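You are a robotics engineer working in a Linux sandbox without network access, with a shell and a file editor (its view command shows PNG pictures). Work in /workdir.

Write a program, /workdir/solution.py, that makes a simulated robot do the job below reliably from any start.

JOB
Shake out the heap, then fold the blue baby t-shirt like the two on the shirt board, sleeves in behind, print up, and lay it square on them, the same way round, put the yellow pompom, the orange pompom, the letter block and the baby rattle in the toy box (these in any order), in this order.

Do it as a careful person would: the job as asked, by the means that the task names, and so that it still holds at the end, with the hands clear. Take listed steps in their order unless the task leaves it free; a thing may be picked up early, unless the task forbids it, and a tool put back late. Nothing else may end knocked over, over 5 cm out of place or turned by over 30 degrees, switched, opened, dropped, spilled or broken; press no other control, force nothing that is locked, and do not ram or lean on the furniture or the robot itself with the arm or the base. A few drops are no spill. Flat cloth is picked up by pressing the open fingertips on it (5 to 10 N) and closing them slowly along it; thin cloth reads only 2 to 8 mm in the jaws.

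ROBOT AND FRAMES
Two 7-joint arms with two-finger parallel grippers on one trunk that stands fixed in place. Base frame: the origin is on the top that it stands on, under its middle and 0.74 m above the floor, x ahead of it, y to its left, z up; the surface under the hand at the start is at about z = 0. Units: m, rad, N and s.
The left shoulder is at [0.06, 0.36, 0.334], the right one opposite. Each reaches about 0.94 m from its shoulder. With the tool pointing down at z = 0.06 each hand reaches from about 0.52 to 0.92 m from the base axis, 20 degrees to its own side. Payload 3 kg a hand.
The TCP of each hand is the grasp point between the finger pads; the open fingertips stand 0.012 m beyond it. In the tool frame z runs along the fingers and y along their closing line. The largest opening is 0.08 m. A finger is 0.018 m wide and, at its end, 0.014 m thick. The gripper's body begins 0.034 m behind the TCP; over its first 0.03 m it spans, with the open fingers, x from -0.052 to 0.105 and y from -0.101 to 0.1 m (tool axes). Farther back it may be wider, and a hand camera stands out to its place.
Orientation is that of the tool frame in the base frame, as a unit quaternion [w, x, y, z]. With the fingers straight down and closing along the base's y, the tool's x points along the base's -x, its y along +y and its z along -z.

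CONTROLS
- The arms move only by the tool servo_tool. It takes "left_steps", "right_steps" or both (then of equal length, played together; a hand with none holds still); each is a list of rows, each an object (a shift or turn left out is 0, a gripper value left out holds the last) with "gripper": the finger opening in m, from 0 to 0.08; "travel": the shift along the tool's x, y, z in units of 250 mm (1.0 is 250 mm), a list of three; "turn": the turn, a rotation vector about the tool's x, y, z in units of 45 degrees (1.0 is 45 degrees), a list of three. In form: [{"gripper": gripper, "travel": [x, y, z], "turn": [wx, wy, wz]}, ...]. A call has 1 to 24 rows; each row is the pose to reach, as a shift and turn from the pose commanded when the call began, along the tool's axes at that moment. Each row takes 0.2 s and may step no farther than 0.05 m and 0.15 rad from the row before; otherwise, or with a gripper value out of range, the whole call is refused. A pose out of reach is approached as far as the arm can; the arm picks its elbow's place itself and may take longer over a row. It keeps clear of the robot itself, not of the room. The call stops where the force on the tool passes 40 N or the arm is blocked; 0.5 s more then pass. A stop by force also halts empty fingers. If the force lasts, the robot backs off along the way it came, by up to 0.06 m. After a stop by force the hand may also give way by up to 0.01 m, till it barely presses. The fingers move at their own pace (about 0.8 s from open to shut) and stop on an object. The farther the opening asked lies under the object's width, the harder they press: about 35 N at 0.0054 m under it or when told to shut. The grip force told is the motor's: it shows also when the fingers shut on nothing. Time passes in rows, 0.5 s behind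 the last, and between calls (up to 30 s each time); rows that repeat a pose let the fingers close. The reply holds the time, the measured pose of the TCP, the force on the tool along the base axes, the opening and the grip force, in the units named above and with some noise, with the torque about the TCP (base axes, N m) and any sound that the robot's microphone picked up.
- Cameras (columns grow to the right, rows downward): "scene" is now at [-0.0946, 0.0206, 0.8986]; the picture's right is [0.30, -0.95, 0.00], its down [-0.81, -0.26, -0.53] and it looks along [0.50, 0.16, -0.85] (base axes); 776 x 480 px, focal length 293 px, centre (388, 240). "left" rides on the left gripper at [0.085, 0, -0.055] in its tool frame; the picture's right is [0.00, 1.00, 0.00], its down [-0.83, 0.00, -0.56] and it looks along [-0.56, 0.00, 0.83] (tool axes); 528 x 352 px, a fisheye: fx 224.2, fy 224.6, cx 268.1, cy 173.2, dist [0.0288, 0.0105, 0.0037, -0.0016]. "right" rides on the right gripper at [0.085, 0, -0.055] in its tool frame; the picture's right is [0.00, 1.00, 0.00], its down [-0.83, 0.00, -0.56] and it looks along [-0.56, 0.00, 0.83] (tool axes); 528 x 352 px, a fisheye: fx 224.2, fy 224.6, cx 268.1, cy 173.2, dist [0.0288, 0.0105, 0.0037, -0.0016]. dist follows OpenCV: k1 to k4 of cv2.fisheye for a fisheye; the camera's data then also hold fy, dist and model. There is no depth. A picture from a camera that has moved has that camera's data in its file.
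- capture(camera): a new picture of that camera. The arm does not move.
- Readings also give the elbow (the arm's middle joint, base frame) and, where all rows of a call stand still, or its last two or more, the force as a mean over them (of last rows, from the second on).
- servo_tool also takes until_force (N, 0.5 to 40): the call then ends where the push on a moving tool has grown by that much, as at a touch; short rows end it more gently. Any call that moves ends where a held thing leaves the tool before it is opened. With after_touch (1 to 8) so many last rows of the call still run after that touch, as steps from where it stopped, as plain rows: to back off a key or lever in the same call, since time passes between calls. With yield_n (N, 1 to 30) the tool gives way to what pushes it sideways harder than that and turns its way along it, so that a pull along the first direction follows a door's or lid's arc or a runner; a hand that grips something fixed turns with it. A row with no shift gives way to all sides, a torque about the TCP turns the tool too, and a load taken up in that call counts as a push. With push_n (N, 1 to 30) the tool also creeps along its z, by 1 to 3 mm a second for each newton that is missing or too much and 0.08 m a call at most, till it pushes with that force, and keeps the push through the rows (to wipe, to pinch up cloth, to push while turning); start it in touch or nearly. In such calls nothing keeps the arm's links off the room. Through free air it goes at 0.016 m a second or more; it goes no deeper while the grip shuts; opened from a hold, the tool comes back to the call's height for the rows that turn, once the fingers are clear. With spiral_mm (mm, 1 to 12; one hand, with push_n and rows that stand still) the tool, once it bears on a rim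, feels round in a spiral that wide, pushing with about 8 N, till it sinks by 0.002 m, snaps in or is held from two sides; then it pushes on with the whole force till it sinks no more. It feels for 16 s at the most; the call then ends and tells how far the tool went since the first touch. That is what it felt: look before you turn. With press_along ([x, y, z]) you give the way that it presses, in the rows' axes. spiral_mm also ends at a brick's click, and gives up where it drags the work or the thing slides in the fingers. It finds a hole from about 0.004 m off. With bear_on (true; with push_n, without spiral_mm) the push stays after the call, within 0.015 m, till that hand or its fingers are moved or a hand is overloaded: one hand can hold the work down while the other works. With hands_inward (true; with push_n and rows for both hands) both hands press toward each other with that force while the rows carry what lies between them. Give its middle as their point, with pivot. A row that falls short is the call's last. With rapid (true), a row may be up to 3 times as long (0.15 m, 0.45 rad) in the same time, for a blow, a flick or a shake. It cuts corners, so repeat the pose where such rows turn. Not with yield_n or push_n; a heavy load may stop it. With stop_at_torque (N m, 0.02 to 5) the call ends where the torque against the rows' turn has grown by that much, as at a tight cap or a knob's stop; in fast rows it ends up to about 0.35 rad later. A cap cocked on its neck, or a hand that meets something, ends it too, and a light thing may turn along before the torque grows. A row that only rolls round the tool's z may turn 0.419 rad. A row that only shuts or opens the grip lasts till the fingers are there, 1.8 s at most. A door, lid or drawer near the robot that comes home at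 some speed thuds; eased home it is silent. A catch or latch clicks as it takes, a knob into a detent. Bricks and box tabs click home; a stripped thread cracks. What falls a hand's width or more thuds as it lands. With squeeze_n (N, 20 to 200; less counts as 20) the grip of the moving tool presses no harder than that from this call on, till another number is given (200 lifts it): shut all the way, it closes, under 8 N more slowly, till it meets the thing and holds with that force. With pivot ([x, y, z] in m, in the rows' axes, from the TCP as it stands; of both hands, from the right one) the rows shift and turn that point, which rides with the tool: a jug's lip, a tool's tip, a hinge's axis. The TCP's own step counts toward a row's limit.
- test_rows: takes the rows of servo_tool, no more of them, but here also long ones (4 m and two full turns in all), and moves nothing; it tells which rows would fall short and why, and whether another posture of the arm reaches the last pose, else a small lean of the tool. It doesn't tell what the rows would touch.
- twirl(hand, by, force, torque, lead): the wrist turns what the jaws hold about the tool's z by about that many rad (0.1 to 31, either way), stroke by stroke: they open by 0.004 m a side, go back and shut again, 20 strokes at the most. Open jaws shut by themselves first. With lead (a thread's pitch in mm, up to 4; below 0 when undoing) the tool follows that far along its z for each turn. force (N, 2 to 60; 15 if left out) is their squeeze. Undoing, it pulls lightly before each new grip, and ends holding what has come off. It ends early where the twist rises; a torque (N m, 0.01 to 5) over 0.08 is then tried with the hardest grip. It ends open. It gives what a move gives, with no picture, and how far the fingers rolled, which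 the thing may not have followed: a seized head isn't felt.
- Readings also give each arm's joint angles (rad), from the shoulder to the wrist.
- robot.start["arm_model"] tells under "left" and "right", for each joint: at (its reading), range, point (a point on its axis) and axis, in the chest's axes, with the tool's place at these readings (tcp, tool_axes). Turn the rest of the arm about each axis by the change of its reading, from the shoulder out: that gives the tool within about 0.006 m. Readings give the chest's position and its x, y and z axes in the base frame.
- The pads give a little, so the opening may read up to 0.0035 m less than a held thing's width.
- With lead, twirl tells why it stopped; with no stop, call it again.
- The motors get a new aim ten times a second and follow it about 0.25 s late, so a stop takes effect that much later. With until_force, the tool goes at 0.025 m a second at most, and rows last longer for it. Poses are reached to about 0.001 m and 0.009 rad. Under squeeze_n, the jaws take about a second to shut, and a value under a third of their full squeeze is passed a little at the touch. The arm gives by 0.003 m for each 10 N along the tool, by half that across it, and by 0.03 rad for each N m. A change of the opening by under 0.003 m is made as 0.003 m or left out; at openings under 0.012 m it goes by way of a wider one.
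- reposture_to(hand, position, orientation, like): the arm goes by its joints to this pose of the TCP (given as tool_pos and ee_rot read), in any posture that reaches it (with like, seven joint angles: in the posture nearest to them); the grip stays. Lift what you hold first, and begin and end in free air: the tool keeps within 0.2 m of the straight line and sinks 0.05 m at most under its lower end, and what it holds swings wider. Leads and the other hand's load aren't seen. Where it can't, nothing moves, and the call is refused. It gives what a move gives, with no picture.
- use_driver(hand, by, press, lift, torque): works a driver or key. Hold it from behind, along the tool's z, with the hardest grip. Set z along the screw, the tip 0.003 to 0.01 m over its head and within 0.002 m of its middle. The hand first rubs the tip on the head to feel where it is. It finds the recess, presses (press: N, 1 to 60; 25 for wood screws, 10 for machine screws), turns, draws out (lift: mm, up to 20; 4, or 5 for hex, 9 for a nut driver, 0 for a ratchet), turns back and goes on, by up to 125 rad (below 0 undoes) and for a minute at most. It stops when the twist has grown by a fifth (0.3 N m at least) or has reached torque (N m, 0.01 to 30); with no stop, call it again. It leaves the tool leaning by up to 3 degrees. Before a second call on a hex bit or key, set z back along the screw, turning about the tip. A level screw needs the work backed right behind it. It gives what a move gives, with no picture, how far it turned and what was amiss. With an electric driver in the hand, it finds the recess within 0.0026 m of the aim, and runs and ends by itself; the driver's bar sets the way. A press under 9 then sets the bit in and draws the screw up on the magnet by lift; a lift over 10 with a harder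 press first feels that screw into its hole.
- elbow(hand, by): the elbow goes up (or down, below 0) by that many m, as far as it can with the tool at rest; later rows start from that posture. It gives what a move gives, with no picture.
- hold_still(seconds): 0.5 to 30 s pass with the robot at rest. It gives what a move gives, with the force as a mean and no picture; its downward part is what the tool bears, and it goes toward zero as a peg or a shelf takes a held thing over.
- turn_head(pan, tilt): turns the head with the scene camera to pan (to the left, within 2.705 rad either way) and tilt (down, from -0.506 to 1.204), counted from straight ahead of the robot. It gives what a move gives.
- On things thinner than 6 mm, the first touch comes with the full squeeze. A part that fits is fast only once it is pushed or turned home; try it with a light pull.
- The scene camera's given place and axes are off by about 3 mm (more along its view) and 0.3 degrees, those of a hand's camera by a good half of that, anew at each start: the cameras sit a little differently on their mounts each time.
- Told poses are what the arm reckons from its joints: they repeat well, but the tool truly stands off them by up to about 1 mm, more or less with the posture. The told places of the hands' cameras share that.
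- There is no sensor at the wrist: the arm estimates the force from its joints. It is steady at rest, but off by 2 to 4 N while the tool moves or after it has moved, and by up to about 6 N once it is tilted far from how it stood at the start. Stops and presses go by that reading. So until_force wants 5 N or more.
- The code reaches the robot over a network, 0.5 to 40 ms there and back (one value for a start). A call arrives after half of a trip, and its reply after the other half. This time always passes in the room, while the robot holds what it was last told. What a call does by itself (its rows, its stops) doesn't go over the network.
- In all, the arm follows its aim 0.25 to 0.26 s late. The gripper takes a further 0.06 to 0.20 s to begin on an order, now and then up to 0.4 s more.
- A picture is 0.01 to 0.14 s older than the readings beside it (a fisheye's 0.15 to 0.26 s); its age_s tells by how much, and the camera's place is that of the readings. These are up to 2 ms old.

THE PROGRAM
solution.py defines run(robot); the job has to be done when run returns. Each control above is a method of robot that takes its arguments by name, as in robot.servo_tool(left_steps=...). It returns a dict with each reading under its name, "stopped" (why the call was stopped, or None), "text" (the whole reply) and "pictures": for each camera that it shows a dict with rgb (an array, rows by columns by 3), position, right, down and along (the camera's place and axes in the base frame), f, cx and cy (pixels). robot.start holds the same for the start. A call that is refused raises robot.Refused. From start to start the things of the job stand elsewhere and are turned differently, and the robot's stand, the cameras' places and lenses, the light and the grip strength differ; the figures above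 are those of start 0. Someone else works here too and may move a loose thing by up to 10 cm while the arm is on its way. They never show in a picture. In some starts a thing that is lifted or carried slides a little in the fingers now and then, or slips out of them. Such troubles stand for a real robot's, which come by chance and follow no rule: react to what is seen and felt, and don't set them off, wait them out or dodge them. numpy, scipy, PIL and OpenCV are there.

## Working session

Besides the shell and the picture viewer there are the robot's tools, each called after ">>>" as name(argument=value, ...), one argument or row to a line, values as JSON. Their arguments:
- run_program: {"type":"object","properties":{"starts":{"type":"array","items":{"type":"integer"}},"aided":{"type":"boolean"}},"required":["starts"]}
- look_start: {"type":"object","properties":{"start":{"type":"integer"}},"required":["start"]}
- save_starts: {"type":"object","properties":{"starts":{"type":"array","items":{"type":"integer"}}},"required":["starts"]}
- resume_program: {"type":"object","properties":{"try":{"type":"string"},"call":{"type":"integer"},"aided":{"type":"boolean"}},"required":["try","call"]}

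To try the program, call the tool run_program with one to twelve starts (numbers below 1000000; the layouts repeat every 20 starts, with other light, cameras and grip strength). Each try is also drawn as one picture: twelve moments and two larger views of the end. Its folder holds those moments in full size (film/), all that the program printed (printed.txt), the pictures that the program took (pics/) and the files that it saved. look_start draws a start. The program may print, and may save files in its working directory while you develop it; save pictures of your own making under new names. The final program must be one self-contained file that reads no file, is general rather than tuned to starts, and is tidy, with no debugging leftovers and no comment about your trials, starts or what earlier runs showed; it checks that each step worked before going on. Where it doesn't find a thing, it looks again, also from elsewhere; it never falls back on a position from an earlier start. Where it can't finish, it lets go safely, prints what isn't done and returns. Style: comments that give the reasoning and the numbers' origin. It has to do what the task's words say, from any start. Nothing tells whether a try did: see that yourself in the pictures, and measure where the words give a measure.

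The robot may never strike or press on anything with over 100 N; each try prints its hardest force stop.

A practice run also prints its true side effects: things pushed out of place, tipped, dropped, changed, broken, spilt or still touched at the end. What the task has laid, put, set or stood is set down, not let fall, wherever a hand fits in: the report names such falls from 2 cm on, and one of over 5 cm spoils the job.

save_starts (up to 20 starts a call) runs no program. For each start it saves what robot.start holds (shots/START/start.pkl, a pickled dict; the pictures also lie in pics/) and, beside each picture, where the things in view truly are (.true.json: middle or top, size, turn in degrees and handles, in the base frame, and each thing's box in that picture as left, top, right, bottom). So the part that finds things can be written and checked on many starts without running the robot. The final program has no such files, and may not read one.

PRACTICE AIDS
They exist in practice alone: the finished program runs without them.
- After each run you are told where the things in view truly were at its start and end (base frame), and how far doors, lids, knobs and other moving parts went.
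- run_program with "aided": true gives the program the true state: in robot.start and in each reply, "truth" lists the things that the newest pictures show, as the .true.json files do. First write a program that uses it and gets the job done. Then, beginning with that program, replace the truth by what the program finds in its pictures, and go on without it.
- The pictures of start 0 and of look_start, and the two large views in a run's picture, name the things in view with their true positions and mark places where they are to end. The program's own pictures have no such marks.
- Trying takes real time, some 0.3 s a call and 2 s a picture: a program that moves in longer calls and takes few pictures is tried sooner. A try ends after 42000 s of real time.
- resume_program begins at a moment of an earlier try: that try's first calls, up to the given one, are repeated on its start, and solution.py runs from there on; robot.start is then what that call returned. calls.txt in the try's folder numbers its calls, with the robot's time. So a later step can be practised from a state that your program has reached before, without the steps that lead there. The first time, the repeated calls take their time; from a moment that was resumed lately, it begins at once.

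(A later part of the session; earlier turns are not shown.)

```bash
cd /workdir; cat src/55_model.py src/52_board.py
```

```text
# ---------------------------------------------------------------- the shirt's shape

# The shirt's own axes: the first runs from the hem to the collar, the second across. The outline
# was measured on the shirt lying flat: hem, side, armpit, sleeve, shoulder, neck.
HALF_SHIRT = np.array([(0, 0), (0, 0.128), (0.192, 0.130), (0.181, 0.180), (0.249, 0.215), (0.304, 0.117),
                       (0.341, 0.048), (0.331, 0.028), (0.328, 0)])
SHIRT = Outline(np.vstack([HALF_SHIRT, HALF_SHIRT[-2:0:-1] * (1, -1)]))
SHIRT_LENGTH, PRINT_AT = 0.341, np.array([0.22, 0])
KEEL = np.array([(0, 0), (0.341, 0.045), (0.341, -0.045)])     # points of the edge that no side fold moves
# Folded, it has the fold at one end and the collar at the other; this outline is in shares of its sides.
BUNDLE = np.array([(-0.5, -0.48), (0.38, -0.48), (0.5, -0.28), (0.42, 0), (0.5, 0.28), (0.38, 0.48), (-0.5, 0.48)])

BITE = 0.022            # a pinch takes in this much cloth from the edge

# A side is turned in so that its edge lies here, since the strip widens by 0.015 in the cross fold.
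# The bend takes up cloth, most under the sleeve, so the crease that the hand goes over lies farther out there.
SIDE_EDGE, SIDE_CREASE = 0.074, np.array([(0, 0.069), (0.32, 0.086)])
SWAY = 0.022            # a sleeve swings this far toward the hem, or the taut side seam would drag the hem along
SIDE_GRIPS = np.array([(0.232, 0.206 - BITE), (0.022, 0.128 - BITE)])     # the sleeve and the hem's corner
CROSS_GRIPS = np.array([(0.295, 0.066), (0.295, -0.066)])
# Counted from the strip's middle: the cross fold that leaves the upper half nearly as long as the pile, and where
# the middle of the bundle then lies, after its bend has taken up some 0.025. The lower half ends HEM_AT from the bend.
CROSS_CREASE, BUNDLE_AT, HEM_AT = np.array([(-0.009, 0), (-0.009, 1)]), np.array([-0.106, 0]), 0.144
# A bite at the shoulders has to reach the turned-in sleeves, and in the bundle the hem too.
STRIP_BITE, BUNDLE_BITE = 0.029, 0.038
# What stood up in the jaws comes to lie this much farther from the hands than it was at the pinch.
OVERSHOOT = 0.003


class Hold:
    """Two points by which the shirt hangs open, because it lies to one side of their line."""

    def __init__(self, *grips):
        self.grips = np.array(grips)
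        line = Place(self.grips.mean(0), bearing(self.grips[1] - self.grips[0]) + np.pi / 2)
        if line.own((SHIRT_LENGTH / 2, 0))[0] > 0:
            line.heading += np.pi
        ahead, aside = line.own(SHIRT.points).T
        self.out, self.drop = line.heading, -ahead.min()
        near = (ahead > -0.06) & (np.abs(aside) < length(self.grips[1] - self.grips[0]) / 2 + 0.035)
        self.edge, self.half = Outline(SHIRT.polygon, near), aside[near] > 0

    def find(self, places, blob):
        """A place of the shirt at which its own edge shows round both points, or None."""
        # Pleats may have drawn this edge a few cm toward the rest of the shirt. With three quarters
        # of the shirt open, an edge that is off the outline is only wavy.
        for place in places + [self.edge.settle(place, blob, within=0.04) for place in places[:1]]:
            shown = self.edge.shown(place, blob)
            least = 0 if blob.area > 0.075 and place is places[0] else 0.5 if self is HEM else 0.4
            if (min(shown[self.half].mean(), shown[~self.half].mean()) >= least
                    and beyond(blob.polygon, place.world(self.grips)).max() < 0.012):
                return place
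        return None


# Hung from the shoulders, the shirt lands with open sleeves; hung from the hem, with a smooth body. The holds
# by a side serve to bring those two free.
HEM, SHOULDERS = Hold((BITE, 0.112), (BITE, -0.112)), Hold((0.288, 0.105), (0.288, -0.105))
HOLDS = [HEM, SHOULDERS, Hold(*SIDE_GRIPS), Hold(*SIDE_GRIPS * (1, -1))]
# The two corners that lie farthest apart; the half with the shoulders hangs lower.
DIAGONAL = Hold((0.02, -0.11), (0.235, 0.19))


def print_is_up(place, blob):
    # A flap may cover most of the duck; its head alone is some 80 cells.
    return (length(place.own(GRID[blob.view.duck() & blob.hull().mask]) - PRINT_AT) < 0.045).sum() > 25


def lies_flat(place, blob):
    """Nothing sticks out and the body lies open.

    The sleeves go inside, so they may be curled, as long as one that is tucked under stays outside the crease.
    """
    missing, rim = beyond(blob.polygon, place.world(SHIRT.points)), place.own(blob.rim)
    along, across = np.abs(SHIRT.points).T
    body, collar, sleeves = (along < 0.16) | (across < 0.11), along > 0.31, rim[rim[:, 0] > 0.16, 1]
    return (SHIRT.shown(place, blob)[body].mean() > 0.7 and beyond(SHIRT.polygon, rim).max() < 0.025
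            and missing[body].max() < 0.024 and missing[collar].max() < 0.02 and min(sleeves.max(), -sleeves.min()) > 0.148)


def span(place, blob, first=-1.0, last=1.0):
    """The least and greatest own coordinates of a blob, within a stretch along its first axis."""
    own = place.own(blob.points)
    own = own[(own[:, 0] > first) & (own[:, 0] < last)]
    if not len(own):
        raise Setback('the shirt is not where it was left')
    return np.percentile(own, [0.3, 99.7], axis=0)


def side_folds(place):
    """The grips and creases for turning in the sides of a shirt that lies flat at a place."""
    return [(place.world([grip * (1, side)]), place.world(SIDE_CREASE * (1, side))) for side in (1, -1) for grip in SIDE_GRIPS]


def mirrored(points, crease):
    line = Place(crease[0], bearing(crease[1] - crease[0]))
    return line.world(line.own(points) * (1, -1))


# ---------------------------------------------------------------- planning for two hands

PINCH_OPENING = 0.04    # so the outer finger lands beside the cloth and sweeps the edge up
PINCH_HEIGHT = FINGERTIP + 0.003
LAY_HEIGHT = FINGERTIP + 0.008      # laid cloth is let go just over its two layers
DRAG = 0.025            # laid cloth is drawn on by this much, which pulls it straight
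WIPE = 0.03             # the opened jaws go on by this much, which lays the held edge down
# Leaning the hands makes room between the arms. In a pinch both fingertips have to stay level.
PINCH_LEANS = np.array([0, 0.12, -0.12, 0.24, -0.24, 0.32, -0.32])
FREE_LEANS = np.vstack([(0, 0), *(lean * unit(np.arange(8) * np.pi / 4) for lean in (0.2, 0.4))])
MOST_CROSSING = 1.8     # beyond this the arms would have to cross
ROUND_COST = 0.05 ** 2  # what it is worth to be spared taking the shirt up once more
SLIDE_COST = 0.025 ** 2     # or sliding it


def crossing(points):
    """How far the line from the right hand to the left is turned from that of the shoulders."""
    return wrap(bearing(points[0] - points[1]) - np.pi / 2)


def left_first(points):
    return points if points[0, 1] > points[1, 1] else points[::-1]


def points_of(poses):
    return np.array([poses[hand].at for hand in HANDS])


def astride(pose, out, bite=BITE):
    """The open hand's pose for a pinch: its inner finger stands where the shut jaws will."""
    opening = PINCH_OPENING + max(bite - BITE, 0)
    return pose.but(at=pose.at + unit(out) * opening / 2, grip=opening)


class Planner:
    """Chooses poses and places by their cost: 0 with room to spare, else the squares of the lacking gaps.

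    Pairs of points list the left hand's first. With `shifts`, a cost is given for each shift of the whole.
    """

    def __init__(self, desk):
        self.desk = desk

    def crowding(self, hand, pose, shifts):
        """The cost of one pose. The limits of the arms are set on the safe side, those of the room are not."""
        at = pose.at + shifts
        gap = np.minimum(hand_room(self.desk.room, pose, shifts), self.desk.room(at, pose.z - FINGERTIP) - 0.01)
        return (9 * lack(gap, 0.014) + strain(hand, at + WRIST * pose.lean, pose.z) + 0.0005 * pose.lean @ pose.lean
                + 0.01 * lack(WRIST_RANGE - 0.1, np.abs(wrap(pose.facing - wrist_middle(hand, at)))))

    def leaning(self, stages, leans, shifts):
        """The cost of both hands' poses in some stages, at their best leans, and the best few pairs of leans."""
        cost = 0
        for poses in stages:
            own = [np.stack([self.crowding(hand, poses[hand].but(lean=lean), shifts) for lean in leans], -1) for hand in HANDS]
            left, right = (poses[hand].at + shifts[..., None, :] + WRIST * leans for hand in HANDS)
            cost = (cost + own[0][..., :, None] + own[1][..., None, :] + jostling(left[..., :, None, :], right[..., None, :, :])
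                    + 0.002 * lack(0.6, abs(crossing(points_of(poses)))))
        ranks = cost.reshape(-1, len(leans) ** 2).min(0).argsort()[:8]
        return cost.min((-1, -2)), [dict(zip(HANDS, leans[list(divmod(rank, len(leans)))])) for rank in ranks]

    def pinch(self, points, out, shifts=np.zeros(2), ground=0.0, then=()):
        """The cost of a pinch at an edge that faces `out`, and its best few pairs of poses.

        The cameras are turned outward. `then` lists the points and heights to which the hands go on.
        """
        facing = out + np.pi / 2 * np.sign(wrap(bearing(points[0] - points[1]) - out))
        poses = {hand: Pose(at, ground + PINCH_HEIGHT, facing + turn) for hand, at, turn in zip(HANDS, points, (np.pi, 0))}
        stages = [each(poses, lambda pose: astride(pose, out))]
        stages += [{hand: poses[hand].but(at=at, z=z) for hand, at in zip(HANDS, later)} for later, z in then]
        cost, ranks = self.leaning(stages, np.outer(PINCH_LEANS, unit(facing)), shifts)
        return cost, [{hand: poses[hand].but(lean=leans[hand]) for hand in HANDS} for leans in ranks]

    def carried(self, poses, points, z, shifts=np.zeros(2)):
        """The cost and the poses of two hands that have gone to other points, turning with their line."""
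        turn = crossing(points) - crossing(points_of(poses))
        poses = {hand: Pose(at, z, poses[hand].facing + turn) for hand, at in zip(HANDS, points)}
        cost, ranks = self.leaning([poses], FREE_LEANS, shifts)
        return cost, {hand: poses[hand].but(lean=ranks[0][hand]) for hand in HANDS}

    def takings(self, place, hold, shifts=np.zeros(2)):
        """The ways to take a hold, as cost, pairs of poses and which hand has which point of the shirt."""
        return [(*self.pinch(place.world(grips), place.heading + hold.out, shifts), grips)
                for grips in (hold.grips, hold.grips[::-1]) if abs(crossing(place.world(grips))) < MOST_CROSSING]

    def taking(self, place, hold, shifts):
        return np.min([taking[0] for taking in self.takings(place, hold, shifts)], 0)

    def fold(self, grips, crease, shifts=np.zeros(2)):
        """The cost, the best few poses and the outward bearing for carrying points over a crease.

        One point is taken by the right hand, which reaches both sides of the shirt.
        """
        out = bearing(grips[0] - mirrored(grips[0], crease))
        if len(grips) == 1:
            poses = [Pose(grips[0], PINCH_HEIGHT, facing, lean=lean * unit(facing))
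                     for facing in (out - np.pi / 2, out + np.pi / 2) for lean in PINCH_LEANS]
            costs = np.array([self.crowding('right', astride(pose, out), shifts) for pose in poses])
            return costs.min(0), [{'right': poses[k]} for k in costs.reshape(len(poses), -1).min(1).argsort()[:8]], out
        ways = [self.pinch(points, out, shifts, then=[(mirrored(points, crease), 2 * PINCH_HEIGHT)])
                for points in (grips, grips[::-1]) if abs(crossing(points)) < MOST_CROSSING]
        return np.min([way[0] for way in ways], 0), min(ways, key=lambda way: way[0].min())[1], out

    def hanging_up(self, place, grips, ground=0.0, shifts=np.zeros(2)):
        """The cost and the best few pairs of poses for hanging the bundle up by its shoulders."""
        if abs(crossing(place.world(grips))) > MOST_CROSSING:
            return np.ones(shifts.shape[:-1]), []
        return self.pinch(place.world(grips), place.heading, shifts, ground, then=[(place.world(grips - (0.11, 0)), ground + 0.19)])

    def stacking(self, place, grips, shifts=np.zeros(2)):
        """The same for laying it on the pile; the fingertips stop 0.012 higher, over its four layers."""
        return self.hanging_up(place, grips - (OVERSHOOT, 0), PILE_TOP + 0.012, shifts)

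    def overlap(self, points, shifts, wanted):
        return lack(self.desk.room(points + shifts[..., None, :], 0.002).min(-1), wanted)

    def landings(self, hold, grips, poses, up=None):
        """Where to lay a held shirt, best first, as cost, place, the hands' last points and their way.

        If it will lie print down, which `up` (how it lay) tells, it has to be easy to fold there; else to take again.
        """
        middles, found = lattice(np.arange(0.34, 0.56, 0.02), self.desk.lane + np.arange(-0.18, 0.05, 0.01)), []
        following = HEM if hold is SHOULDERS else SHOULDERS
        for flip, heading in itertools.product((False, True), np.radians(np.arange(0, 360, 10))):
            place, face = Place(-SHIRT_LENGTH / 2 * unit(heading), heading), -1 if flip else 1
            ends, way = place.world(grips * (1, face)), unit(heading + face * hold.out)
            if abs(crossing(ends)) > MOST_CROSSING:
                continue
            lies = [place]
            if hold is DIAGONAL:
                # It isn't known which hand has the sleeve, so the mirror image is as likely.
                lies.append(Place(mirrored(place.at, ends.mean(0) + np.outer((0, 1), way)), 2 * bearing(way) - heading))
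            cost = 0
            for lie in lies:
                cloth = lie.world(SHIRT.points[::3])
                cloth = cloth[(cloth - ends[0]) @ way < 0.03]
                cost += (self.overlap(cloth, middles, 0.015) + self.overlap(cloth, middles - DRAG * way, 0.005)
                         + 0.001 * self.overlap(cloth, middles, 0.1)) / len(lies)
                if flip == up:
                    across = self.fold(lie.world(CROSS_GRIPS), lie.world(CROSS_CREASE + (SHIRT_LENGTH / 2, 0)), middles)[0]
                    cost += (sum(self.fold(*fold, middles)[0] for fold in side_folds(lie)) + np.minimum(across, SLIDE_COST)
                             + 0.2 * self.taking(lie, following, middles))
                else:
                    cost += (ROUND_COST + self.taking(lie, following, middles)) / len(lies)
            cost += self.carried(poses, ends - (hold.drop + 2 * DRAG) * way, hold.drop + 0.1, middles)[0]
            cost += self.carried(poses, ends, LAY_HEIGHT, middles)[0]
            best = middles[cost.argmin()]
            found.append((cost.min(), Place(place.at + best, heading), ends + best, way))
        return sorted(found, key=lambda landing: landing[0])

    def spread(self, poses, middle, line, apart, z):
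        return self.carried(poses, middle + np.outer((0.5, -0.5), apart * unit(line + np.pi / 2)), z)[1]

    def laying(self, poses, ends, way, drop):
        """The hands' paths from a hold to hanging behind the landing, and from there down onto it."""
        start, height = points_of(poses), drop + 0.11
        first, last, apart = crossing(start), crossing(ends), length(start[0] - start[1])
        # The edge that stands in the jaws comes to lie 0.012 farther on than they are.
        here, there = start.mean(0), ends.mean(0) - 0.012 * way
        behind = there - (drop + 2 * DRAG) * way
        # The hands keep their distance while their line turns, so the cloth stays spread.
        lifting = [(here + t * (behind - here), first + t * (last - first), height)
                   for t in np.linspace(0, 1, 2 + int(abs(last - first) / 0.4))]
        # Going down as fast as ahead lays the cloth without drawing it; the last stretch draws it straight.
        laying = [(behind, last, drop + 0.035), (there - DRAG * way, last, LAY_HEIGHT + 0.02), (there, last, LAY_HEIGHT)]
        stages = [each(poses, lambda pose: pose.but(z=max(pose.z, 0.08)))]
        stages += [self.spread(poses, middle, line, apart, z) for middle, line, z in lifting + laying]
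        return [{hand: [stage[hand] for stage in part] for hand in HANDS} for part in (stages[:-3], stages[-3:])]


# ---------------------------------------------------------------- sliding the shirt board

# A push is given by the edge that is pushed (its bearing in the board's axes), the bend of the board's way in rad/m
# and its length. It goes square to that edge, so the fingertips need no friction.
PUSHES = np.array([(edge, bend, run) for edge in np.arange(4) * np.pi / 2 for bend in np.arange(-5.5, 5.6, 0.5)
                   for run in np.arange(0.015, 0.31, 0.007)])
# The hand leans away so that its camera clears the pile, also with the blue shirt on it. At this height the
# fingertips then pass 0.001 over the desk, and they meet the board when the TCP is 0.009 from its edge.
PUSH_LEAN, PUSH_HEIGHT, PUSH_GAP = 0.4, 0.0155, 0.009
PUSH_COST = 0.01 ** 2   # one more push is worth it to end 0.007 nearer to the goal


def pushed(place, pushes, part):
    """The board's place after a part of each push; at -1, the place from which the push leads to `place`."""
    edge, bend, run = pushes.T
    turn = part * run * bend
    chord = part * run * np.sinc(turn / (2 * np.pi))
    return Place(place.at - chord[..., None] * unit(place.heading + edge + turn / 2), place.heading + turn)


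def pushing_point(place, pushes, gap=PUSH_GAP):
    """The TCP's point at the board's edge, heading outward.

    The board's friction acts at its corners, so a line of force about 0.125 ** 2 * bend beside the middle gives
    that bend. The board stays flush with both fingertips while that line passes between them.
    """
    edge, bend, _ = pushes.T
    depth, width = (np.abs(unit(edge + turn)) @ BOARD_SIZE / 2 for turn in (0, np.pi / 2))
    aside = np.clip(0.125 ** 2 * bend, 0.052 - width, width - 0.052)
    return Place(Place(place.at, place.heading + edge).world(np.stack([depth + gap, aside], -1)), place.heading + edge)


def coordinates(place):
    """Places as points in which a turn counts by how far it moves the board's sides."""
    return np.concatenate([place.at, 0.1 * unit(place.heading)], -1)


class Board:
    """The shirt board is slid aside to make room for the flat shirt, fetched for the left hand, and put back.

    The right hand pushes it by an edge with both fingertips, so that the pile isn't touched.
    """

    def __init__(self, rig, desk):
        self.rig, self.desk, self.home, self.failed_edge = rig, desk, None, None

    def find(self):
        for shift in (0, 0.08, -0.06):
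            known = self.desk.pile
            self.rig.aim_for({'right': overhead('right', known.at + (shift, 0), 0.3 + abs(shift))}, rest=1)
            pile = find_pile([self.rig.picture('right')])
            if pile:
                # A print that lies astray on the board may suggest the wrong end for the collars.
                self.desk.place_pile(Place(pile.at, known.heading + wrap(pile.heading - known.heading, np.pi)))
                note('board', pile.at, np.degrees(self.desk.pile.heading).round(1))
                return self.desk.pile
        raise Setback('the pile of folded shirts was not found')

    def effort(self, room, start, pushes, part):
        """The cost of pushes: a little for each, and the gaps that the board, the fingers and the arm lack on the way."""
        worst = 0
        for done in np.linspace(0, part, 4):
            place = pushed(start, pushes, done)
            hand = pushing_point(place, pushes, 0.025)
            wrist = hand.world((WRIST * PUSH_LEAN, 0))
            corners = np.array([place.world(corner) for corner in rectangle(*BOARD_SIZE)])
            fingers = np.array([hand.world((0.01, side)) for side in (-0.055, 0.055)])
            worst = np.maximum(worst, 4 * lack(room(np.vstack([corners, fingers]), 0).min(0), 0.02)
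                               + lack(corners[..., 1].min(0), self.desk.right_end - 0.01) + lack(place.at[..., 0], 0.33)
                               + 4 * lack(self.desk.wall - wrist[..., 0], 0.11)
                               + 2 * lack(length(wrist - SHOULDER['right']), 0.32)
                               + 0.1 * lack(-abs(wrap(hand.heading - wrist_middle('right', hand.at))), 0.1 - WRIST_RANGE))
        return worst + PUSH_COST + 0.0002 * pushes[:, 2]

    def origins(self, room, ends, pushes, most):
        """From where the pushes lead to the ends, cheapest first; both are rows of x, y, heading and cost."""
        found = []
        for part in np.array_split(ends, 1 + len(ends) // 300):
            end = Place(part[:, None, :2], part[:, None, 2])
            start, cost = pushed(end, pushes, -1), part[:, None, 3] + self.effort(room, end, pushes, -1)
            found.append(np.dstack([start.at, start.heading % (2 * np.pi), cost])[cost < most])
        found = np.vstack(found)
        return found[found[:, 3].argsort()]

    def pushes_toward(self, room, goal):
        """The first pushes of the best plans, best first.

        The places that lead to the goal are searched backward, push by push, with one place to a cell of 0.025.
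        A first push counts as leading to such a place at the cost of the miss.
        """
        after = np.column_stack([coordinates(pushed(self.desk.pile, PUSHES, 1)), np.zeros(len(PUSHES))])
        first, rest = self.effort(room, self.desk.pile, PUSHES, 1), np.inf
        found = fresh = np.array([(*goal.at, goal.heading, 0)])
        visited = np.zeros(0)
        for pushes in [PUSHES] + 5 * [PUSHES[::13]]:
            # The cost enters the neighbour search as one more coordinate.
            nodes = np.column_stack([coordinates(Place(found[:, :2], found[:, 2])), np.sqrt(found[:, 3] / 2)])
            rest = np.minimum(rest, 2 * cKDTree(nodes).query(after)[0] ** 2)
            found = self.origins(room, fresh, pushes, min((first + rest).min() - PUSH_COST, 0.04 ** 2))
            cells, firsts = np.unique(np.round(found[:, :3] / (0.025, 0.025, 0.25)) @ (1, 100, 10000), return_index=True)
            fresh, visited = found[firsts[~np.isin(cells, visited)]], np.union1d(visited, cells)
            if not len(found):
                break
        return PUSHES[np.argsort(first + rest)]

    def pusher(self, push, part, gap=PUSH_GAP):
        hand = pushing_point(pushed(self.desk.pile, push, part), push, gap)
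        return Pose(hand.at, PUSH_HEIGHT, hand.heading, 0.08, PUSH_LEAN * unit(hand.heading))

    def push(self, choices):
        """Make the first of the pushes that the arm can do; not at the edge where the last one went wrong."""
        choices, self.failed_edge = choices[choices[:, 0] != self.failed_edge], None
        furniture = functools.partial(room_among, self.desk.fixed)
        for tried, push in enumerate([*choices[:24:12], *choices[:300:12]]):
            if tried == 2:
                # The arm may have wound itself up; from its rest it reaches more.
                self.rig.park(['right'])
            first, last = self.pusher(push, 0, gap=0.025), self.pusher(push, 1, gap=0.02)
            way = [self.pusher(push, part) for part in np.linspace(0, 1, 2 + int(push[2] * max(50, 9 * abs(push[1]))))]
            if min(hand_room(furniture, pose) for pose in (first, *way)) > 0 and self.rig.reaches({'right': [first.but(z=0.15), first, *way]}):
                break
        else:
            raise Setback('the shirt board is out of reach')
        note('push', push, 'to', pushed(self.desk.pile, push, 1).at, np.degrees(pushed(self.desk.pile, push, 1).heading).round(1))
        self.failed_edge = push[0]
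        # The hand comes straight down and goes straight up; along its leaning fingers it might meet the wall.
        self.rig.move({'right': [first.but(z=0.15), first.but(z=0.035)]})
        self.rig.feel_down({'right': first})
        if self.rig.pose('right').z > first.z + 0.003:
            raise Setback('the fingers did not get down beside the shirt board')
        self.home = self.home or self.desk.pile
        self.desk.place_pile(pushed(self.desk.pile, push, 1))
        self.rig.move({'right': [*way, last, last.but(z=0.15)]})
        self.failed_edge = None

    def slide(self, goal, slack, *cloth):
        """Bring the board to a place, keeping clear of the block of any cloth on the desk."""
        note('slide to', goal.at, np.degrees(goal.heading).round())
        room = room_table([*self.desk.blocks, *cloth])
        for pushes in range(12):
            # The longer it takes, the sooner it is good enough.
            if length(coordinates(self.find()) - coordinates(goal)) < slack * max(1, pushes / 6):
                return
            try:
                self.push(self.pushes_toward(room, goal))
            except Setback as setback:
                report(setback)
                self.rig.park(['right'])
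        raise Setback('the shirt board does not go where it is pushed')

    def aside(self):
        """Its place near the desk's end, square to it."""
        return Place((np.clip(self.desk.pile.at[0], 0.4, 0.46), self.desk.right_end + 0.115), np.pi * np.round(self.desk.pile.heading / np.pi))
```

```bash
cd /workdir; cat src/70_toys.py; cat build.sh dev/log.py dev/w.py; cat lg.py; ls dev
```

```text
# ---------------------------------------------------------------- the toys

# Where each toy goes in the box (its axes) and the bearing along which the jaws close there. The
# fingers then have room beside every toy in turn; the pompoms, which roll, come last.
SLOTS = {RATTLE: ((0, -0.042), np.pi / 2), BLOCK: ((-0.008, 0.058), 0),
         YELLOW: ((0.04, 0.018), np.pi / 2), ORANGE: ((-0.04, 0.018), np.pi / 2)}
BOX_INSIDE = BOX_SIZE - 0.006
CARRY_HEIGHT = 0.105    # a held toy hangs up to 0.03 under the TCP and has to clear the rim
RELEASE = 0.013         # the jaws open this much wider than a toy's unsqueezed width to let it go
LEANS = (0, -0.15, 0.15, -0.3, 0.3, -0.45, 0.45)    # about the closing line, so both fingertips stay level


def ease(pose):
    """How easy a pose is for the right arm, on the scale of a gap in m.

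    Its wrist, 0.25 up the tool, is best 0.22 or more from the left shoulder and within 0.76 of its own.
    """
    wrist = pose.at + 0.25 * pose.lean
    excess = max(0.22 - length(wrist - SHOULDER['left']), 0) + max(length(wrist - SHOULDER['right']) - 0.76, 0)
    return -0.1 * excess - 0.008 * length(pose.lean) - 0.001 * abs(wrist_turn('right', pose))


def footprint(toy, flare):
    """Points round a held toy and the fingers, with y along the closing line; fingers thicken upward."""
    fingers = edge_points(rectangle(0.018, toy.width + RELEASE + 2 * flare), 0.009)[0]
    if toy in (YELLOW, ORANGE):
        return np.vstack([fingers, toy.sides[0] / 2 * unit(np.arange(12) * np.pi / 6)])
    return np.vstack([fingers, edge_points(rectangle(*toy.sides), 0.009)[0]])


def gap_to_toys(points, toys):
    gaps = [length(points - place.at) - toy.sides[0] / 2 if toy in (YELLOW, ORANGE) else gap_to(place, toy.sides, points)
            for toy, place in toys.items()]
    return np.min([np.ones(points.shape[:-1]), *gaps], 0).min(-1)


class Toys:
    """The right hand carries the toys, since they lie too near the left arm's foot. The left one watches."""

    def __init__(self, rig, desk):
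        self.rig, self.desk, self.box = rig, desk, desk.box
        self.places, self.set_down = {}, {}

    def in_box(self, place):
        return gap_to(self.box, BOX_INSIDE, place.at) < 0

    def ground(self, place):
        if self.in_box(place):
            return BOX_FLOOR
        return TOY_BOARD_TOP if gap_to(self.desk.toy_board, (0.35, 0.2), place.at) < 0 else 0.0

    def overview(self, shift):
        """Find the box and the toys from the right hand; the other cameras fill in what it misses."""
        self.rig.move({'right': Pose(self.box.at + (-0.09, -0.15) + shift, 0.34, np.pi / 2),
                       'left': Pose(self.box.at + (-0.03, 0.33), 0.4, -np.pi / 2, lean=(0, 0.25))}, rest=1)
        box, self.places = None, {}
        for camera in ('right', 'left', 'scene'):
            pictures = [self.rig.picture(camera)]
            box = box or find_box(pictures)
            self.places = {**find_toys(pictures, box or self.box), **self.places}
            if box and len(self.places) == len(SLOTS):
                break
        if box is None:
            raise Setback('the toy box was not found')
        self.box = box
        # A toy that was felt to land in the box and shows nowhere else lies hidden behind a wall.
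        for toy, own in self.set_down.items():
            self.places.setdefault(toy, Place(box.world(own.at), box.heading + own.heading))

    def room(self, others):
        toys = [(place, toy.sides, self.ground(place) + 2 * toy.half_height) for toy, place in others.items()]
        return functools.partial(room_among, [*self.desk.fixed, (self.box, BOX_SIZE, BOX_RIM), *toys])

    def best(self, options, height):
        """Of (merit, pose) pairs, the best pose that the arm can come down to from that height."""
        options = [(merit + ease(pose), pose) for merit, pose in options if abs(wrist_turn('right', pose)) < WRIST_RANGE]
        for _, pose in sorted(options, key=lambda option: -option[0])[:20]:
            if self.rig.reaches({'right': [pose.raised(height), pose]}):
                return pose
        raise Setback('a toy or its place in the box is out of reach')

    def grasp_pose(self, toy):
        """A pose with room for the hand and for the fingers, which open to 0.011 a side of the toy."""
        place, opening, count = self.places[toy], toy.width + 0.022, {RATTLE: 2, BLOCK: 4}.get(toy, 16)
        others = {other: at for other, at in self.places.items() if other is not toy}
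        # The TCP stays high enough for the gripper's body to pass over the box's rim.
        z = self.ground(place) + max(toy.half_height, 0.021) + (0.006 if toy is BLOCK else 0)
        options = []
        for facing, lean in itertools.product(place.heading + 2 * np.pi * np.arange(count) / count, LEANS):
            pose = Pose(place.at, z, facing, opening, lean * unit(facing))
            fingers = Place(pose.at, facing).world(edge_points(rectangle(0.018, opening + 0.04))[0])
            walls = np.abs(gap_to(self.box, BOX_SIZE, fingers)).min()
            if hand_room(self.room(others), pose) > 0.004:
                options.append((min(gap_to_toys(fingers, others), walls, 0.012), pose))
        return self.best(options, 0.14)

    def pick(self, toy):
        """Grasp a toy where the hand's own camera has just seen it; gives the pose of the grasp."""
        for _ in range(3):
            pose = self.grasp_pose(toy)
            self.rig.move({'right': pose.raised(0.14)}, rest=1)
            seen = find_toys([self.rig.picture('right')], self.box).get(toy)
            if seen is None:
                raise Setback(f'the {toy.name} is no longer where it was seen')
            self.places[toy] = seen
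            askew = wrap(seen.heading - pose.facing, np.pi if toy is RATTLE else np.pi / 2) * (toy in (RATTLE, BLOCK))
            if length(seen.at - pose.at) < 0.015 and abs(askew) < 0.3:
                break
        pose = pose.but(at=seen.at, facing=pose.facing + askew, lean=turned(pose.lean, askew))
        self.rig.move({'right': pose.raised(0.075)})
        self.rig.feel_down({'right': pose})
        if self.rig.pose('right').z > pose.z + 0.005:
            raise Setback(f'the hand stopped short of the {toy.name}')
        self.rig.grip({'right': 0})
        # A pompom squeezes to half its width; a block that reads too wide is held by its corners.
        if not self.holds(toy) or self.rig.opening('right') > toy.width + 0.007:
            raise Setback(f'the jaws did not get the {toy.name}')
        return pose.but(grip=0)

    def holds(self, toy):
        return self.rig.opening('right') > 0.25 * toy.width

    def slot(self, toy, grasp):
        """Where to set the toy down: near its slot, but clear of the walls and of what is in the box."""
        own, closing = SLOTS[toy]
        others = {other: at for other, at in self.places.items() if other is not toy}
        spots = self.box.world(lattice(*2 * [np.arange(-0.064, 0.065, 0.004)]))
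        z, options = grasp.z - self.ground(self.places[toy]) + BOX_FLOOR, []
        # A pompom may be set down at any lean; the others keep near the lean that they were taken at.
        taken = float(grasp.lean @ unit(grasp.facing))
        for quarter in range(4):
            facing = self.box.heading + closing + (quarter + 1) * np.pi / 2
            low, high = (spots[:, None] + turned(footprint(toy, flare), facing) for flare in (0.018, 0.026))
            gap = np.minimum(gap_to_toys(low, others), -gap_to(self.box, BOX_INSIDE, high).max(1))
            merit = np.minimum(gap, 0.007) - 0.05 * length(spots - self.box.world(own)) - 0.003 * (quarter % 2)
            for lean in LEANS if toy in (YELLOW, ORANGE) else taken + np.array([0, -0.12, 0.12]):
                pose = Pose((0, 0), z, facing, 0, lean * unit(facing))
                merits = np.where(hand_room(self.room(others), pose, spots) > 0.002, merit, -1)
                if merits.max() > -0.02:
                    options.append((merits.max(), pose.but(at=spots[merits.argmax()])))
        return self.best(options, CARRY_HEIGHT)

    def lower(self, pose):
        """Lower a held toy till it touches; gives how far over the pose that was."""
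        self.rig.feel_down({'right': pose.raised(pose.z - 0.004)})
        return self.rig.pose('right').z - pose.z

    def let_go(self, opening):
        self.rig.grip({'right': opening})
        self.rig.move({'right': self.rig.pose('right').raised(0.14)})

    def watch(self):
        """The cardboard round the box as the left hand sees it."""
        view = TopView([self.rig.picture('left')], BOX_RIM)
        return (view.cardboard() & view.seen & (gap_to(self.box, BOX_SIZE, GRID) < 0.1)).astype(np.uint8)

    def carry(self, toy):
        before = cv2.dilate(self.watch(), square(5))
        grasp = self.pick(toy)
        self.set_down.pop(toy, None)
        try:
            self.rig.move({'right': grasp.raised(CARRY_HEIGHT)})
            pose = self.slot(toy, grasp)
            self.rig.move({'right': pose.raised(CARRY_HEIGHT)})
            # The hand hides much of the box now, but a box shifted by 0.02 shows more new cardboard than a toy has.
            if (self.watch() > before).sum() * CELL ** 2 > 0.003:
                raise Setback('the toy box has been moved')
            # A toy that has slid in the fingers touches early, but by less than another toy's height.
            if self.lower(pose) > 0.02 or not self.holds(toy):
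                raise Setback(f'the {toy.name} did not get down into the box')
        except Setback:
            if self.holds(toy):
                self.rig.move({'right': [self.rig.pose('right').raised(CARRY_HEIGHT), grasp.raised(CARRY_HEIGHT)]})
                self.lower(grasp)
            raise
        self.set_down[toy] = Place(self.box.own(pose.at), pose.facing - self.box.heading)
        self.let_go(toy.width + RELEASE)

    def put_away(self):
        tries, missing = dict.fromkeys(SLOTS, 0), list(SLOTS)
        shifts = itertools.cycle([(0.06, -0.05), (-0.06, -0.03), (0, 0.04)])
        shift = (0, 0)
        self.rig.park()
        for _ in range(4 * len(SLOTS)):
            try:
                self.overview(shift)
                missing = [toy for toy in SLOTS if toy not in self.places or not self.in_box(self.places[toy])]
                if not missing:
                    return
                shown = [toy for toy in missing if toy in self.places]
                if not shown:
                    raise Setback('a toy was not found')
                toy = min(shown, key=lambda toy: tries[toy] // 2)
                tries[toy] += 1
                self.carry(toy)
                shift = (0, 0)
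            except Setback as setback:
                report(setback)
                self.let_go(0.065)
                self.rig.park()
                shift = next(shifts)
        raise GiveUp('not in the toy box: ' + ', '.join(toy.name for toy in missing))
#!/bin/sh
cat src/[1-8]*.py dev/log.py dev/$1.py > solution.py && python3 -m pyflakes solution.py 2>/dev/null; python3 -c "import ast;ast.parse(open('solution.py').read())" && wc -l solution.py


# ---- development only
import time, json, os
_LOG = open('log.txt', 'a'); _T0 = time.time()
try: LANE = int(os.getcwd().split('start')[-1])
except ValueError: LANE = 0
np.set_printoptions(precision=3, suppress=True, linewidth=200)
def note(*a): print(*a, file=_LOG, flush=True)
_call = Rig.call
_N = [0]
def _logged(self, tool, **kw):
    r = _call(self, tool, **kw); _N[0] += 1; l = self.state
    if tool == 'capture':
        note(f"   #{_N[0]} pic {kw['camera']}")
        for t in r.get('truth', []) or []:
            if 'blue' in t['name']: note('      truth', json.dumps({k: t[k] for k in t if k not in ('name', 'box')}).replace(' ', ''))
    elif tool == 'test_rows':
        if 'every row' not in r['text']: note(f'   #{_N[0]} test:', r['text'][:230].replace('\n', ' '))
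    else:
        hs = [h for h in HANDS if h + '_steps' in kw] or HANDS
        note(f"   #{_N[0]} [{time.time()-_T0:.0f}s t={l['t']:.1f}]", tool if tool != 'servo_tool' else len(kw[hs[0] + '_steps']), *[k for k in kw if 'steps' not in k],
             ' '.join(f"{h[0]}:{np.round(l[h+'_tool_pos'],3).tolist()} Fz{l[h+'_force'][2]:.0f} w{l[h+'_gripper_width']*1000:.1f} e{l[h+'_elbow'][2]:.2f}".replace(', ', ',') for h in hs), (l['stopped'] or '')[:110], 'SHORT' if 'out of reach' in r.get('text','') else '')
        if 'out of reach' in r.get('text', '') or 'blocked' in (l['stopped'] or ''):
            note('      WHY', r['text'][:r['text'].find('t: ')][:330].replace('\n', ' '), '|', *[np.round(l[h + '_joint angles'], 2).tolist() for h in hs], *[np.round(l[h + '_elbow'], 2).tolist() for h in hs])
    return r
Rig.call = _logged
def report(s): note('SETBACK', str(s)[:300])
import traceback
_run = run
def run(robot):
    global ROUNDS, FOLDINGS, print
    ROUNDS, FOLDINGS = 13, 3
    _p = print
    def print(*a, **k):
        _p(*a, **k)
        if not k: note('PRINT', *a)
    try: _run(robot); note('END')
    except Exception as e: note('FAILED', traceback.format_exc()[-900:])
import sys,re
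for r in sys.argv[1:]:
    print('==',r); n=''
    for l in open(f'runs/{r}/log.txt'):
        m=re.match(r'\s+#(\d+)',l)
        if m: n=m[1]
        if not l.startswith('   ') or 'SHORT' in l: print(f'#{n}',l.rstrip()[:260])
base.py
e1.py
e10.py
e11.py
e12.py
e13.py
e2.py
e3.py
e4.py
e5.py
e6.py
e7.py
e8.py
e9.py
fit.py
grips.py
hops.py
kin.py
log.py
m_stack.py
piles.py
pn.py
r35.py
s.py
s_par.py
sres.py
stages.py
stat_open.py
sub.py
t_13.py
t_blk.py
t_brk.py
t_bun.py
t_cap.py
t_cap2.py
t_cap3.py
t_chk.py
t_cross.py
t_d2.py
t_data.py
t_dock.py
t_e2.py
t_edge.py
t_fit2.py
t_flat.py
t_land.py
t_mock.py
t_near.py
t_pile.py
t_pile2.py
t_post.py
t_push.py
t_sw.py
t_tow.py
vis0.py
w.py
x.py
x1.py
x_common.py
```

```bash
cd /workdir; python3 lg.py 046_start22 | cut -c1-220 | head -220
```

```text
== 046_start22
#11 slide to [ 0.4  -0.52] 0.0
#13 board [ 0.392 -0.341] 4.0
#13 push [ 1.571 -0.5    0.176] to [ 0.397 -0.517] -1.0
#19 board [ 0.399 -0.512] 0.0
#22 open_out: area 0.025 shown 0.14 flat False up False holds [] at [ 0.353 -0.019] 236.0
#50    #50 [513s t=79.2] elbow hand by l:[0.378,0.36,0.301] Fz-0 w39.8 e0.63 r:[0.628,-0.027,0.05] Fz-0 w2.6 e0.51  SHORT
#60 stretch to [ 0.36  -0.115] 330.0 way -174.0 cost 0.05
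#70 open_out: area 0.0647 shown 0.55 flat False up True holds [1, 3] at [ 0.352 -0.135] 44.0
#70 lay_out 1 to [ 0.4   -0.145] 220.0 cost 0.02 best 0.02 crossing [44. 40.]
#89 open_out: area 0.0893 shown 0.76 flat True up False holds [0, 1, 3] at [ 0.418 -0.15 ] 224.0
#91 close: flat False area 0.086 [ 0.415 -0.153] 223.8 costs [0.0, 0.0, 0.0, 0.0]
#93 lay_out 0 to [ 0.42  -0.135] 210.0 cost 0.033 best 0.033 crossing [44. 30.]
#112 open_out: area 0.0931 shown 0.81 flat True up False holds [0, 1, 2] at [ 0.414 -0.146] 210.0
#114 close: flat True area 0.0903 [ 0.412 -0.148] 211.4 costs [0.003, 0.0, 0.0, 0.0]
#116 side 1 edges [0.128 0.129 0.126 0.126 0.173 0.2   0.205 0.161]
#116 fold leans [0.12]
#132 side 1 edges [0.076 0.076 0.077 0.078 0.078 0.078 0.078 0.078]
#132 side -1 edges [0.122 0.123 0.125 0.128 0.131 0.169 0.163 0.152]
#132 fold leans [0.0]
#144 side -1 edges [0.068 0.069 0.071 0.071 0.073 0.074 0.079 0.083]
#144 strip [ 0.415 -0.147] 210.4 sides [0.333 0.154] fill 0.96
#144 upper [0.151]
#144 bring costs [0.015 0.013]
#146 fold leans [-0.24, -0.32]
#162 bundle [ 0.509 -0.096] 31.6 sides [0.172 0.157] fill 0.98 duck [-0.029  0.006] 671 grips [ 0.033  0.067  0.033 -0.064]
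#162 bring costs [0.018 0.018]
#162 dock cost 0.013
#162 slide to [ 0.43 -0.35] 0.0
#164 board [ 0.4   -0.514] -0.2
#164 push [ 4.712 -3.5    0.099] to [ 0.417 -0.417] -20.0
#170 board [ 0.417 -0.423] -20.2
#170 push [4.712 4.5   0.078] to [ 0.43  -0.347] -0.1
#176 board [ 0.429 -0.352] -0.2
#178 bundle [ 0.509 -0.096] 31.2 sides [0.173 0.157] fill 0.97 duck [-0.029  0.005] 672 grips [ 0.033  0.068  0.033 -0.064]
#180 hop to [ 0.429 -0.352] -0.0 leans [0.24, 0.32, 0.24, 0.32] costs [0.013 0.013]
#184 SETBACK the shirt is not where it was left
#192 bundle [ 0.509 -0.096] 31.4 sides [0.172 0.157] fill 0.98 duck [-0.029  0.006] 673 grips [ 0.033  0.067  0.033 -0.064]
#192 bring costs [0.018 0.018]
#192 dock cost 0.013
#192 slide to [ 0.43 -0.35] 0.0
#194 board [ 0.43  -0.351] -0.5
#196 bundle [ 0.51  -0.096] 31.4 sides [0.173 0.157] fill 0.97 duck [-0.029  0.006] 672 grips [ 0.033  0.068  0.033 -0.064]
#198 hop to [ 0.43  -0.351] -1.0 leans [0.24, 0.32, 0.24, 0.32] costs [0.013 0.013]
#202 SETBACK the shirt is not where it was left
#210 bundle [ 0.509 -0.097] 31.4 sides [0.172 0.157] fill 0.98 duck [-0.029  0.005] 668 grips [ 0.033  0.068  0.033 -0.064]
#210 bring costs [0.018 0.018]
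#210 dock cost 0.013
#210 slide to [ 0.43 -0.35] 0.0
#212 board [ 0.429 -0.352] -0.1
#214 bundle [ 0.51  -0.096] 31.4 sides [0.173 0.158] fill 0.97 duck [-0.029  0.005] 674 grips [ 0.032  0.068  0.032 -0.064]
#216 hop to [ 0.429 -0.352] -0.0 leans [0.24, 0.32, 0.24, 0.32] costs [0.013 0.013]
#220 SETBACK the shirt is not where it was left
#228 bundle [ 0.51  -0.097] 31.4 sides [0.172 0.157] fill 0.98 duck [-0.029  0.005] 661 grips [ 0.033  0.067  0.033 -0.064]
#228 bring costs [0.018 0.018]
#228 dock cost 0.013
#228 slide to [ 0.43 -0.35] 0.0
#230 board [ 0.429 -0.351] -0.4
#232 bundle [ 0.509 -0.097] 31.3 sides [0.172 0.157] fill 0.97 duck [-0.029  0.005] 657 grips [ 0.033  0.067  0.033 -0.064]
#234 hop to [ 0.429 -0.351] -0.0 leans [0.32, 0.24, 0.24, 0.32] costs [0.013 0.013]
#238 SETBACK the shirt is not where it was left
#246 bundle [ 0.51  -0.096] 31.3 sides [0.172 0.157] fill 0.98 duck [-0.029  0.005] 673 grips [ 0.033  0.068  0.033 -0.064]
#246 bring costs [0.018 0.018]
#246 dock cost 0.013
#246 slide to [ 0.43 -0.35] 0.0
#248 board [ 0.431 -0.352] -0.1
#250 bundle [ 0.51  -0.096] 31.6 sides [0.172 0.158] fill 0.97 duck [-0.029  0.006] 668 grips [ 0.033  0.068  0.033 -0.064]
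#252 hop to [ 0.431 -0.352] -0.0 leans [0.32, 0.24, 0.24, 0.32] costs [0.013 0.013]
#256 SETBACK the shirt is not where it was left
#264 bundle [ 0.509 -0.096] 31.3 sides [0.173 0.157] fill 0.98 duck [-0.029  0.006] 671 grips [ 0.033  0.068  0.033 -0.064]
#264 SETBACK the folded shirt does not come to lie square on the pile
#270 slide to [ 0.431 -0.52 ] -0.0
#272 board [ 0.43  -0.352] -0.3
#272 push [1.571 1.5   0.022] to [ 0.43  -0.374] 1.6
#278 board [ 0.43  -0.371] 0.6
#278 push [1.571 0.    0.148] to [ 0.432 -0.519] 0.6
#284 board [ 0.431 -0.515] -0.3
#287 open_out: area 0.0269 shown 0.24 flat False up False holds [] at [0.507 0.003] 121.0
#315    #315 [3137s t=507.2] elbow hand by l:[0.378,0.36,0.301] Fz-1 w40.0 e0.63 r:[0.628,-0.028,0.05] Fz1 w2.3 e0.51  SHORT
#325 stretch to [ 0.34  -0.115] 340.0 way -164.0 cost 0.051
#335 open_out: area 0.0671 shown 0.53 flat False up False holds [0, 2, 3] at [ 0.326 -0.11 ] 198.0
#335 lay_out 0 to [ 0.42  -0.135] 210.0 cost 0.033 best 0.033 crossing [18. 30.]
#355 open_out: area 0.0902 shown 0.74 flat True up False holds [0, 1, 2] at [ 0.417 -0.149] 213.0
#357 close: flat True area 0.087 [ 0.414 -0.149] 212.2 costs [0.003, 0.0, 0.0, 0.0]
#359 side 1 edges [0.128 0.129 0.13  0.13  0.142 0.163 0.161 0.149]
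#359 fold leans [0.0]
#375 side 1 edges [0.07  0.071 0.071 0.071 0.072 0.072 0.076 0.082]
#375 side -1 edges [0.126 0.128 0.128 0.128 0.13  0.158 0.159 0.146]
#375 fold leans [0.0]
#387 side -1 edges [0.059 0.062 0.063 0.067 0.068 0.069 0.07  0.077]
#387 strip [ 0.417 -0.151] 211.8 sides [0.327 0.147] fill 0.93
#387 upper [0.14]
#387 bring costs [0.013 0.013]
#389 fold leans [-0.24, -0.32]
#405 bundle [ 0.499 -0.096] 32.2 sides [0.162 0.146] fill 0.95 duck [-0.031  0.006] 656 grips [ 0.034  0.06   0.034 -0.06 ]
#405 bring costs [0.019 0.019]
#405 dock cost 0.014
#405 slide to [ 0.43 -0.35] 0.0
#407 board [ 0.43  -0.515] 0.1
#407 push [4.712 0.    0.162] to [ 0.43  -0.353] 0.1
#413 board [ 0.428 -0.359] 0.6
#415 bundle [ 0.5   -0.096] 32.1 sides [0.162 0.146] fill 0.95 duck [-0.031  0.006] 655 grips [ 0.034  0.06   0.034 -0.06 ]
#418 hop to [ 0.428 -0.359] 1.0 leans [0.32, 0.24, 0.24, 0.32] costs [0.014 0.014]
#434 bundle [ 0.432 -0.361] 1.5 sides [0.174 0.144] fill 0.97 duck [-0.029  0.005] 664 grips [ 0.032  0.059  0.032 -0.061]
#436 board [ 0.428 -0.359] 0.6
#436 over [-0.005 -0.008  0.002 -0.011] turn 0.8
#436 SETBACK the shirt is not folded neatly
#451 SETBACK the cloth is not in the jaws
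#454 PRINT Not done with the shirt: the shirt does not lie neatly folded on the pile.
#457 slide to [ 0.392 -0.341] 4.0
#459 board [ 0.428 -0.359] 0.6
#459 push [4.712 4.5   0.12 ] to [ 0.395 -0.245] 31.6
#465 board [ 0.396 -0.251] 32.0
#465 push [ 0.    -3.5    0.029] to [ 0.371 -0.265] 26.2
#471 board [ 0.375 -0.263] 27.0
#471 push [ 1.571 -5.5    0.078] to [ 0.395 -0.338] 2.5
#477 board [ 0.406 -0.34 ] 8.3
#547 END
```

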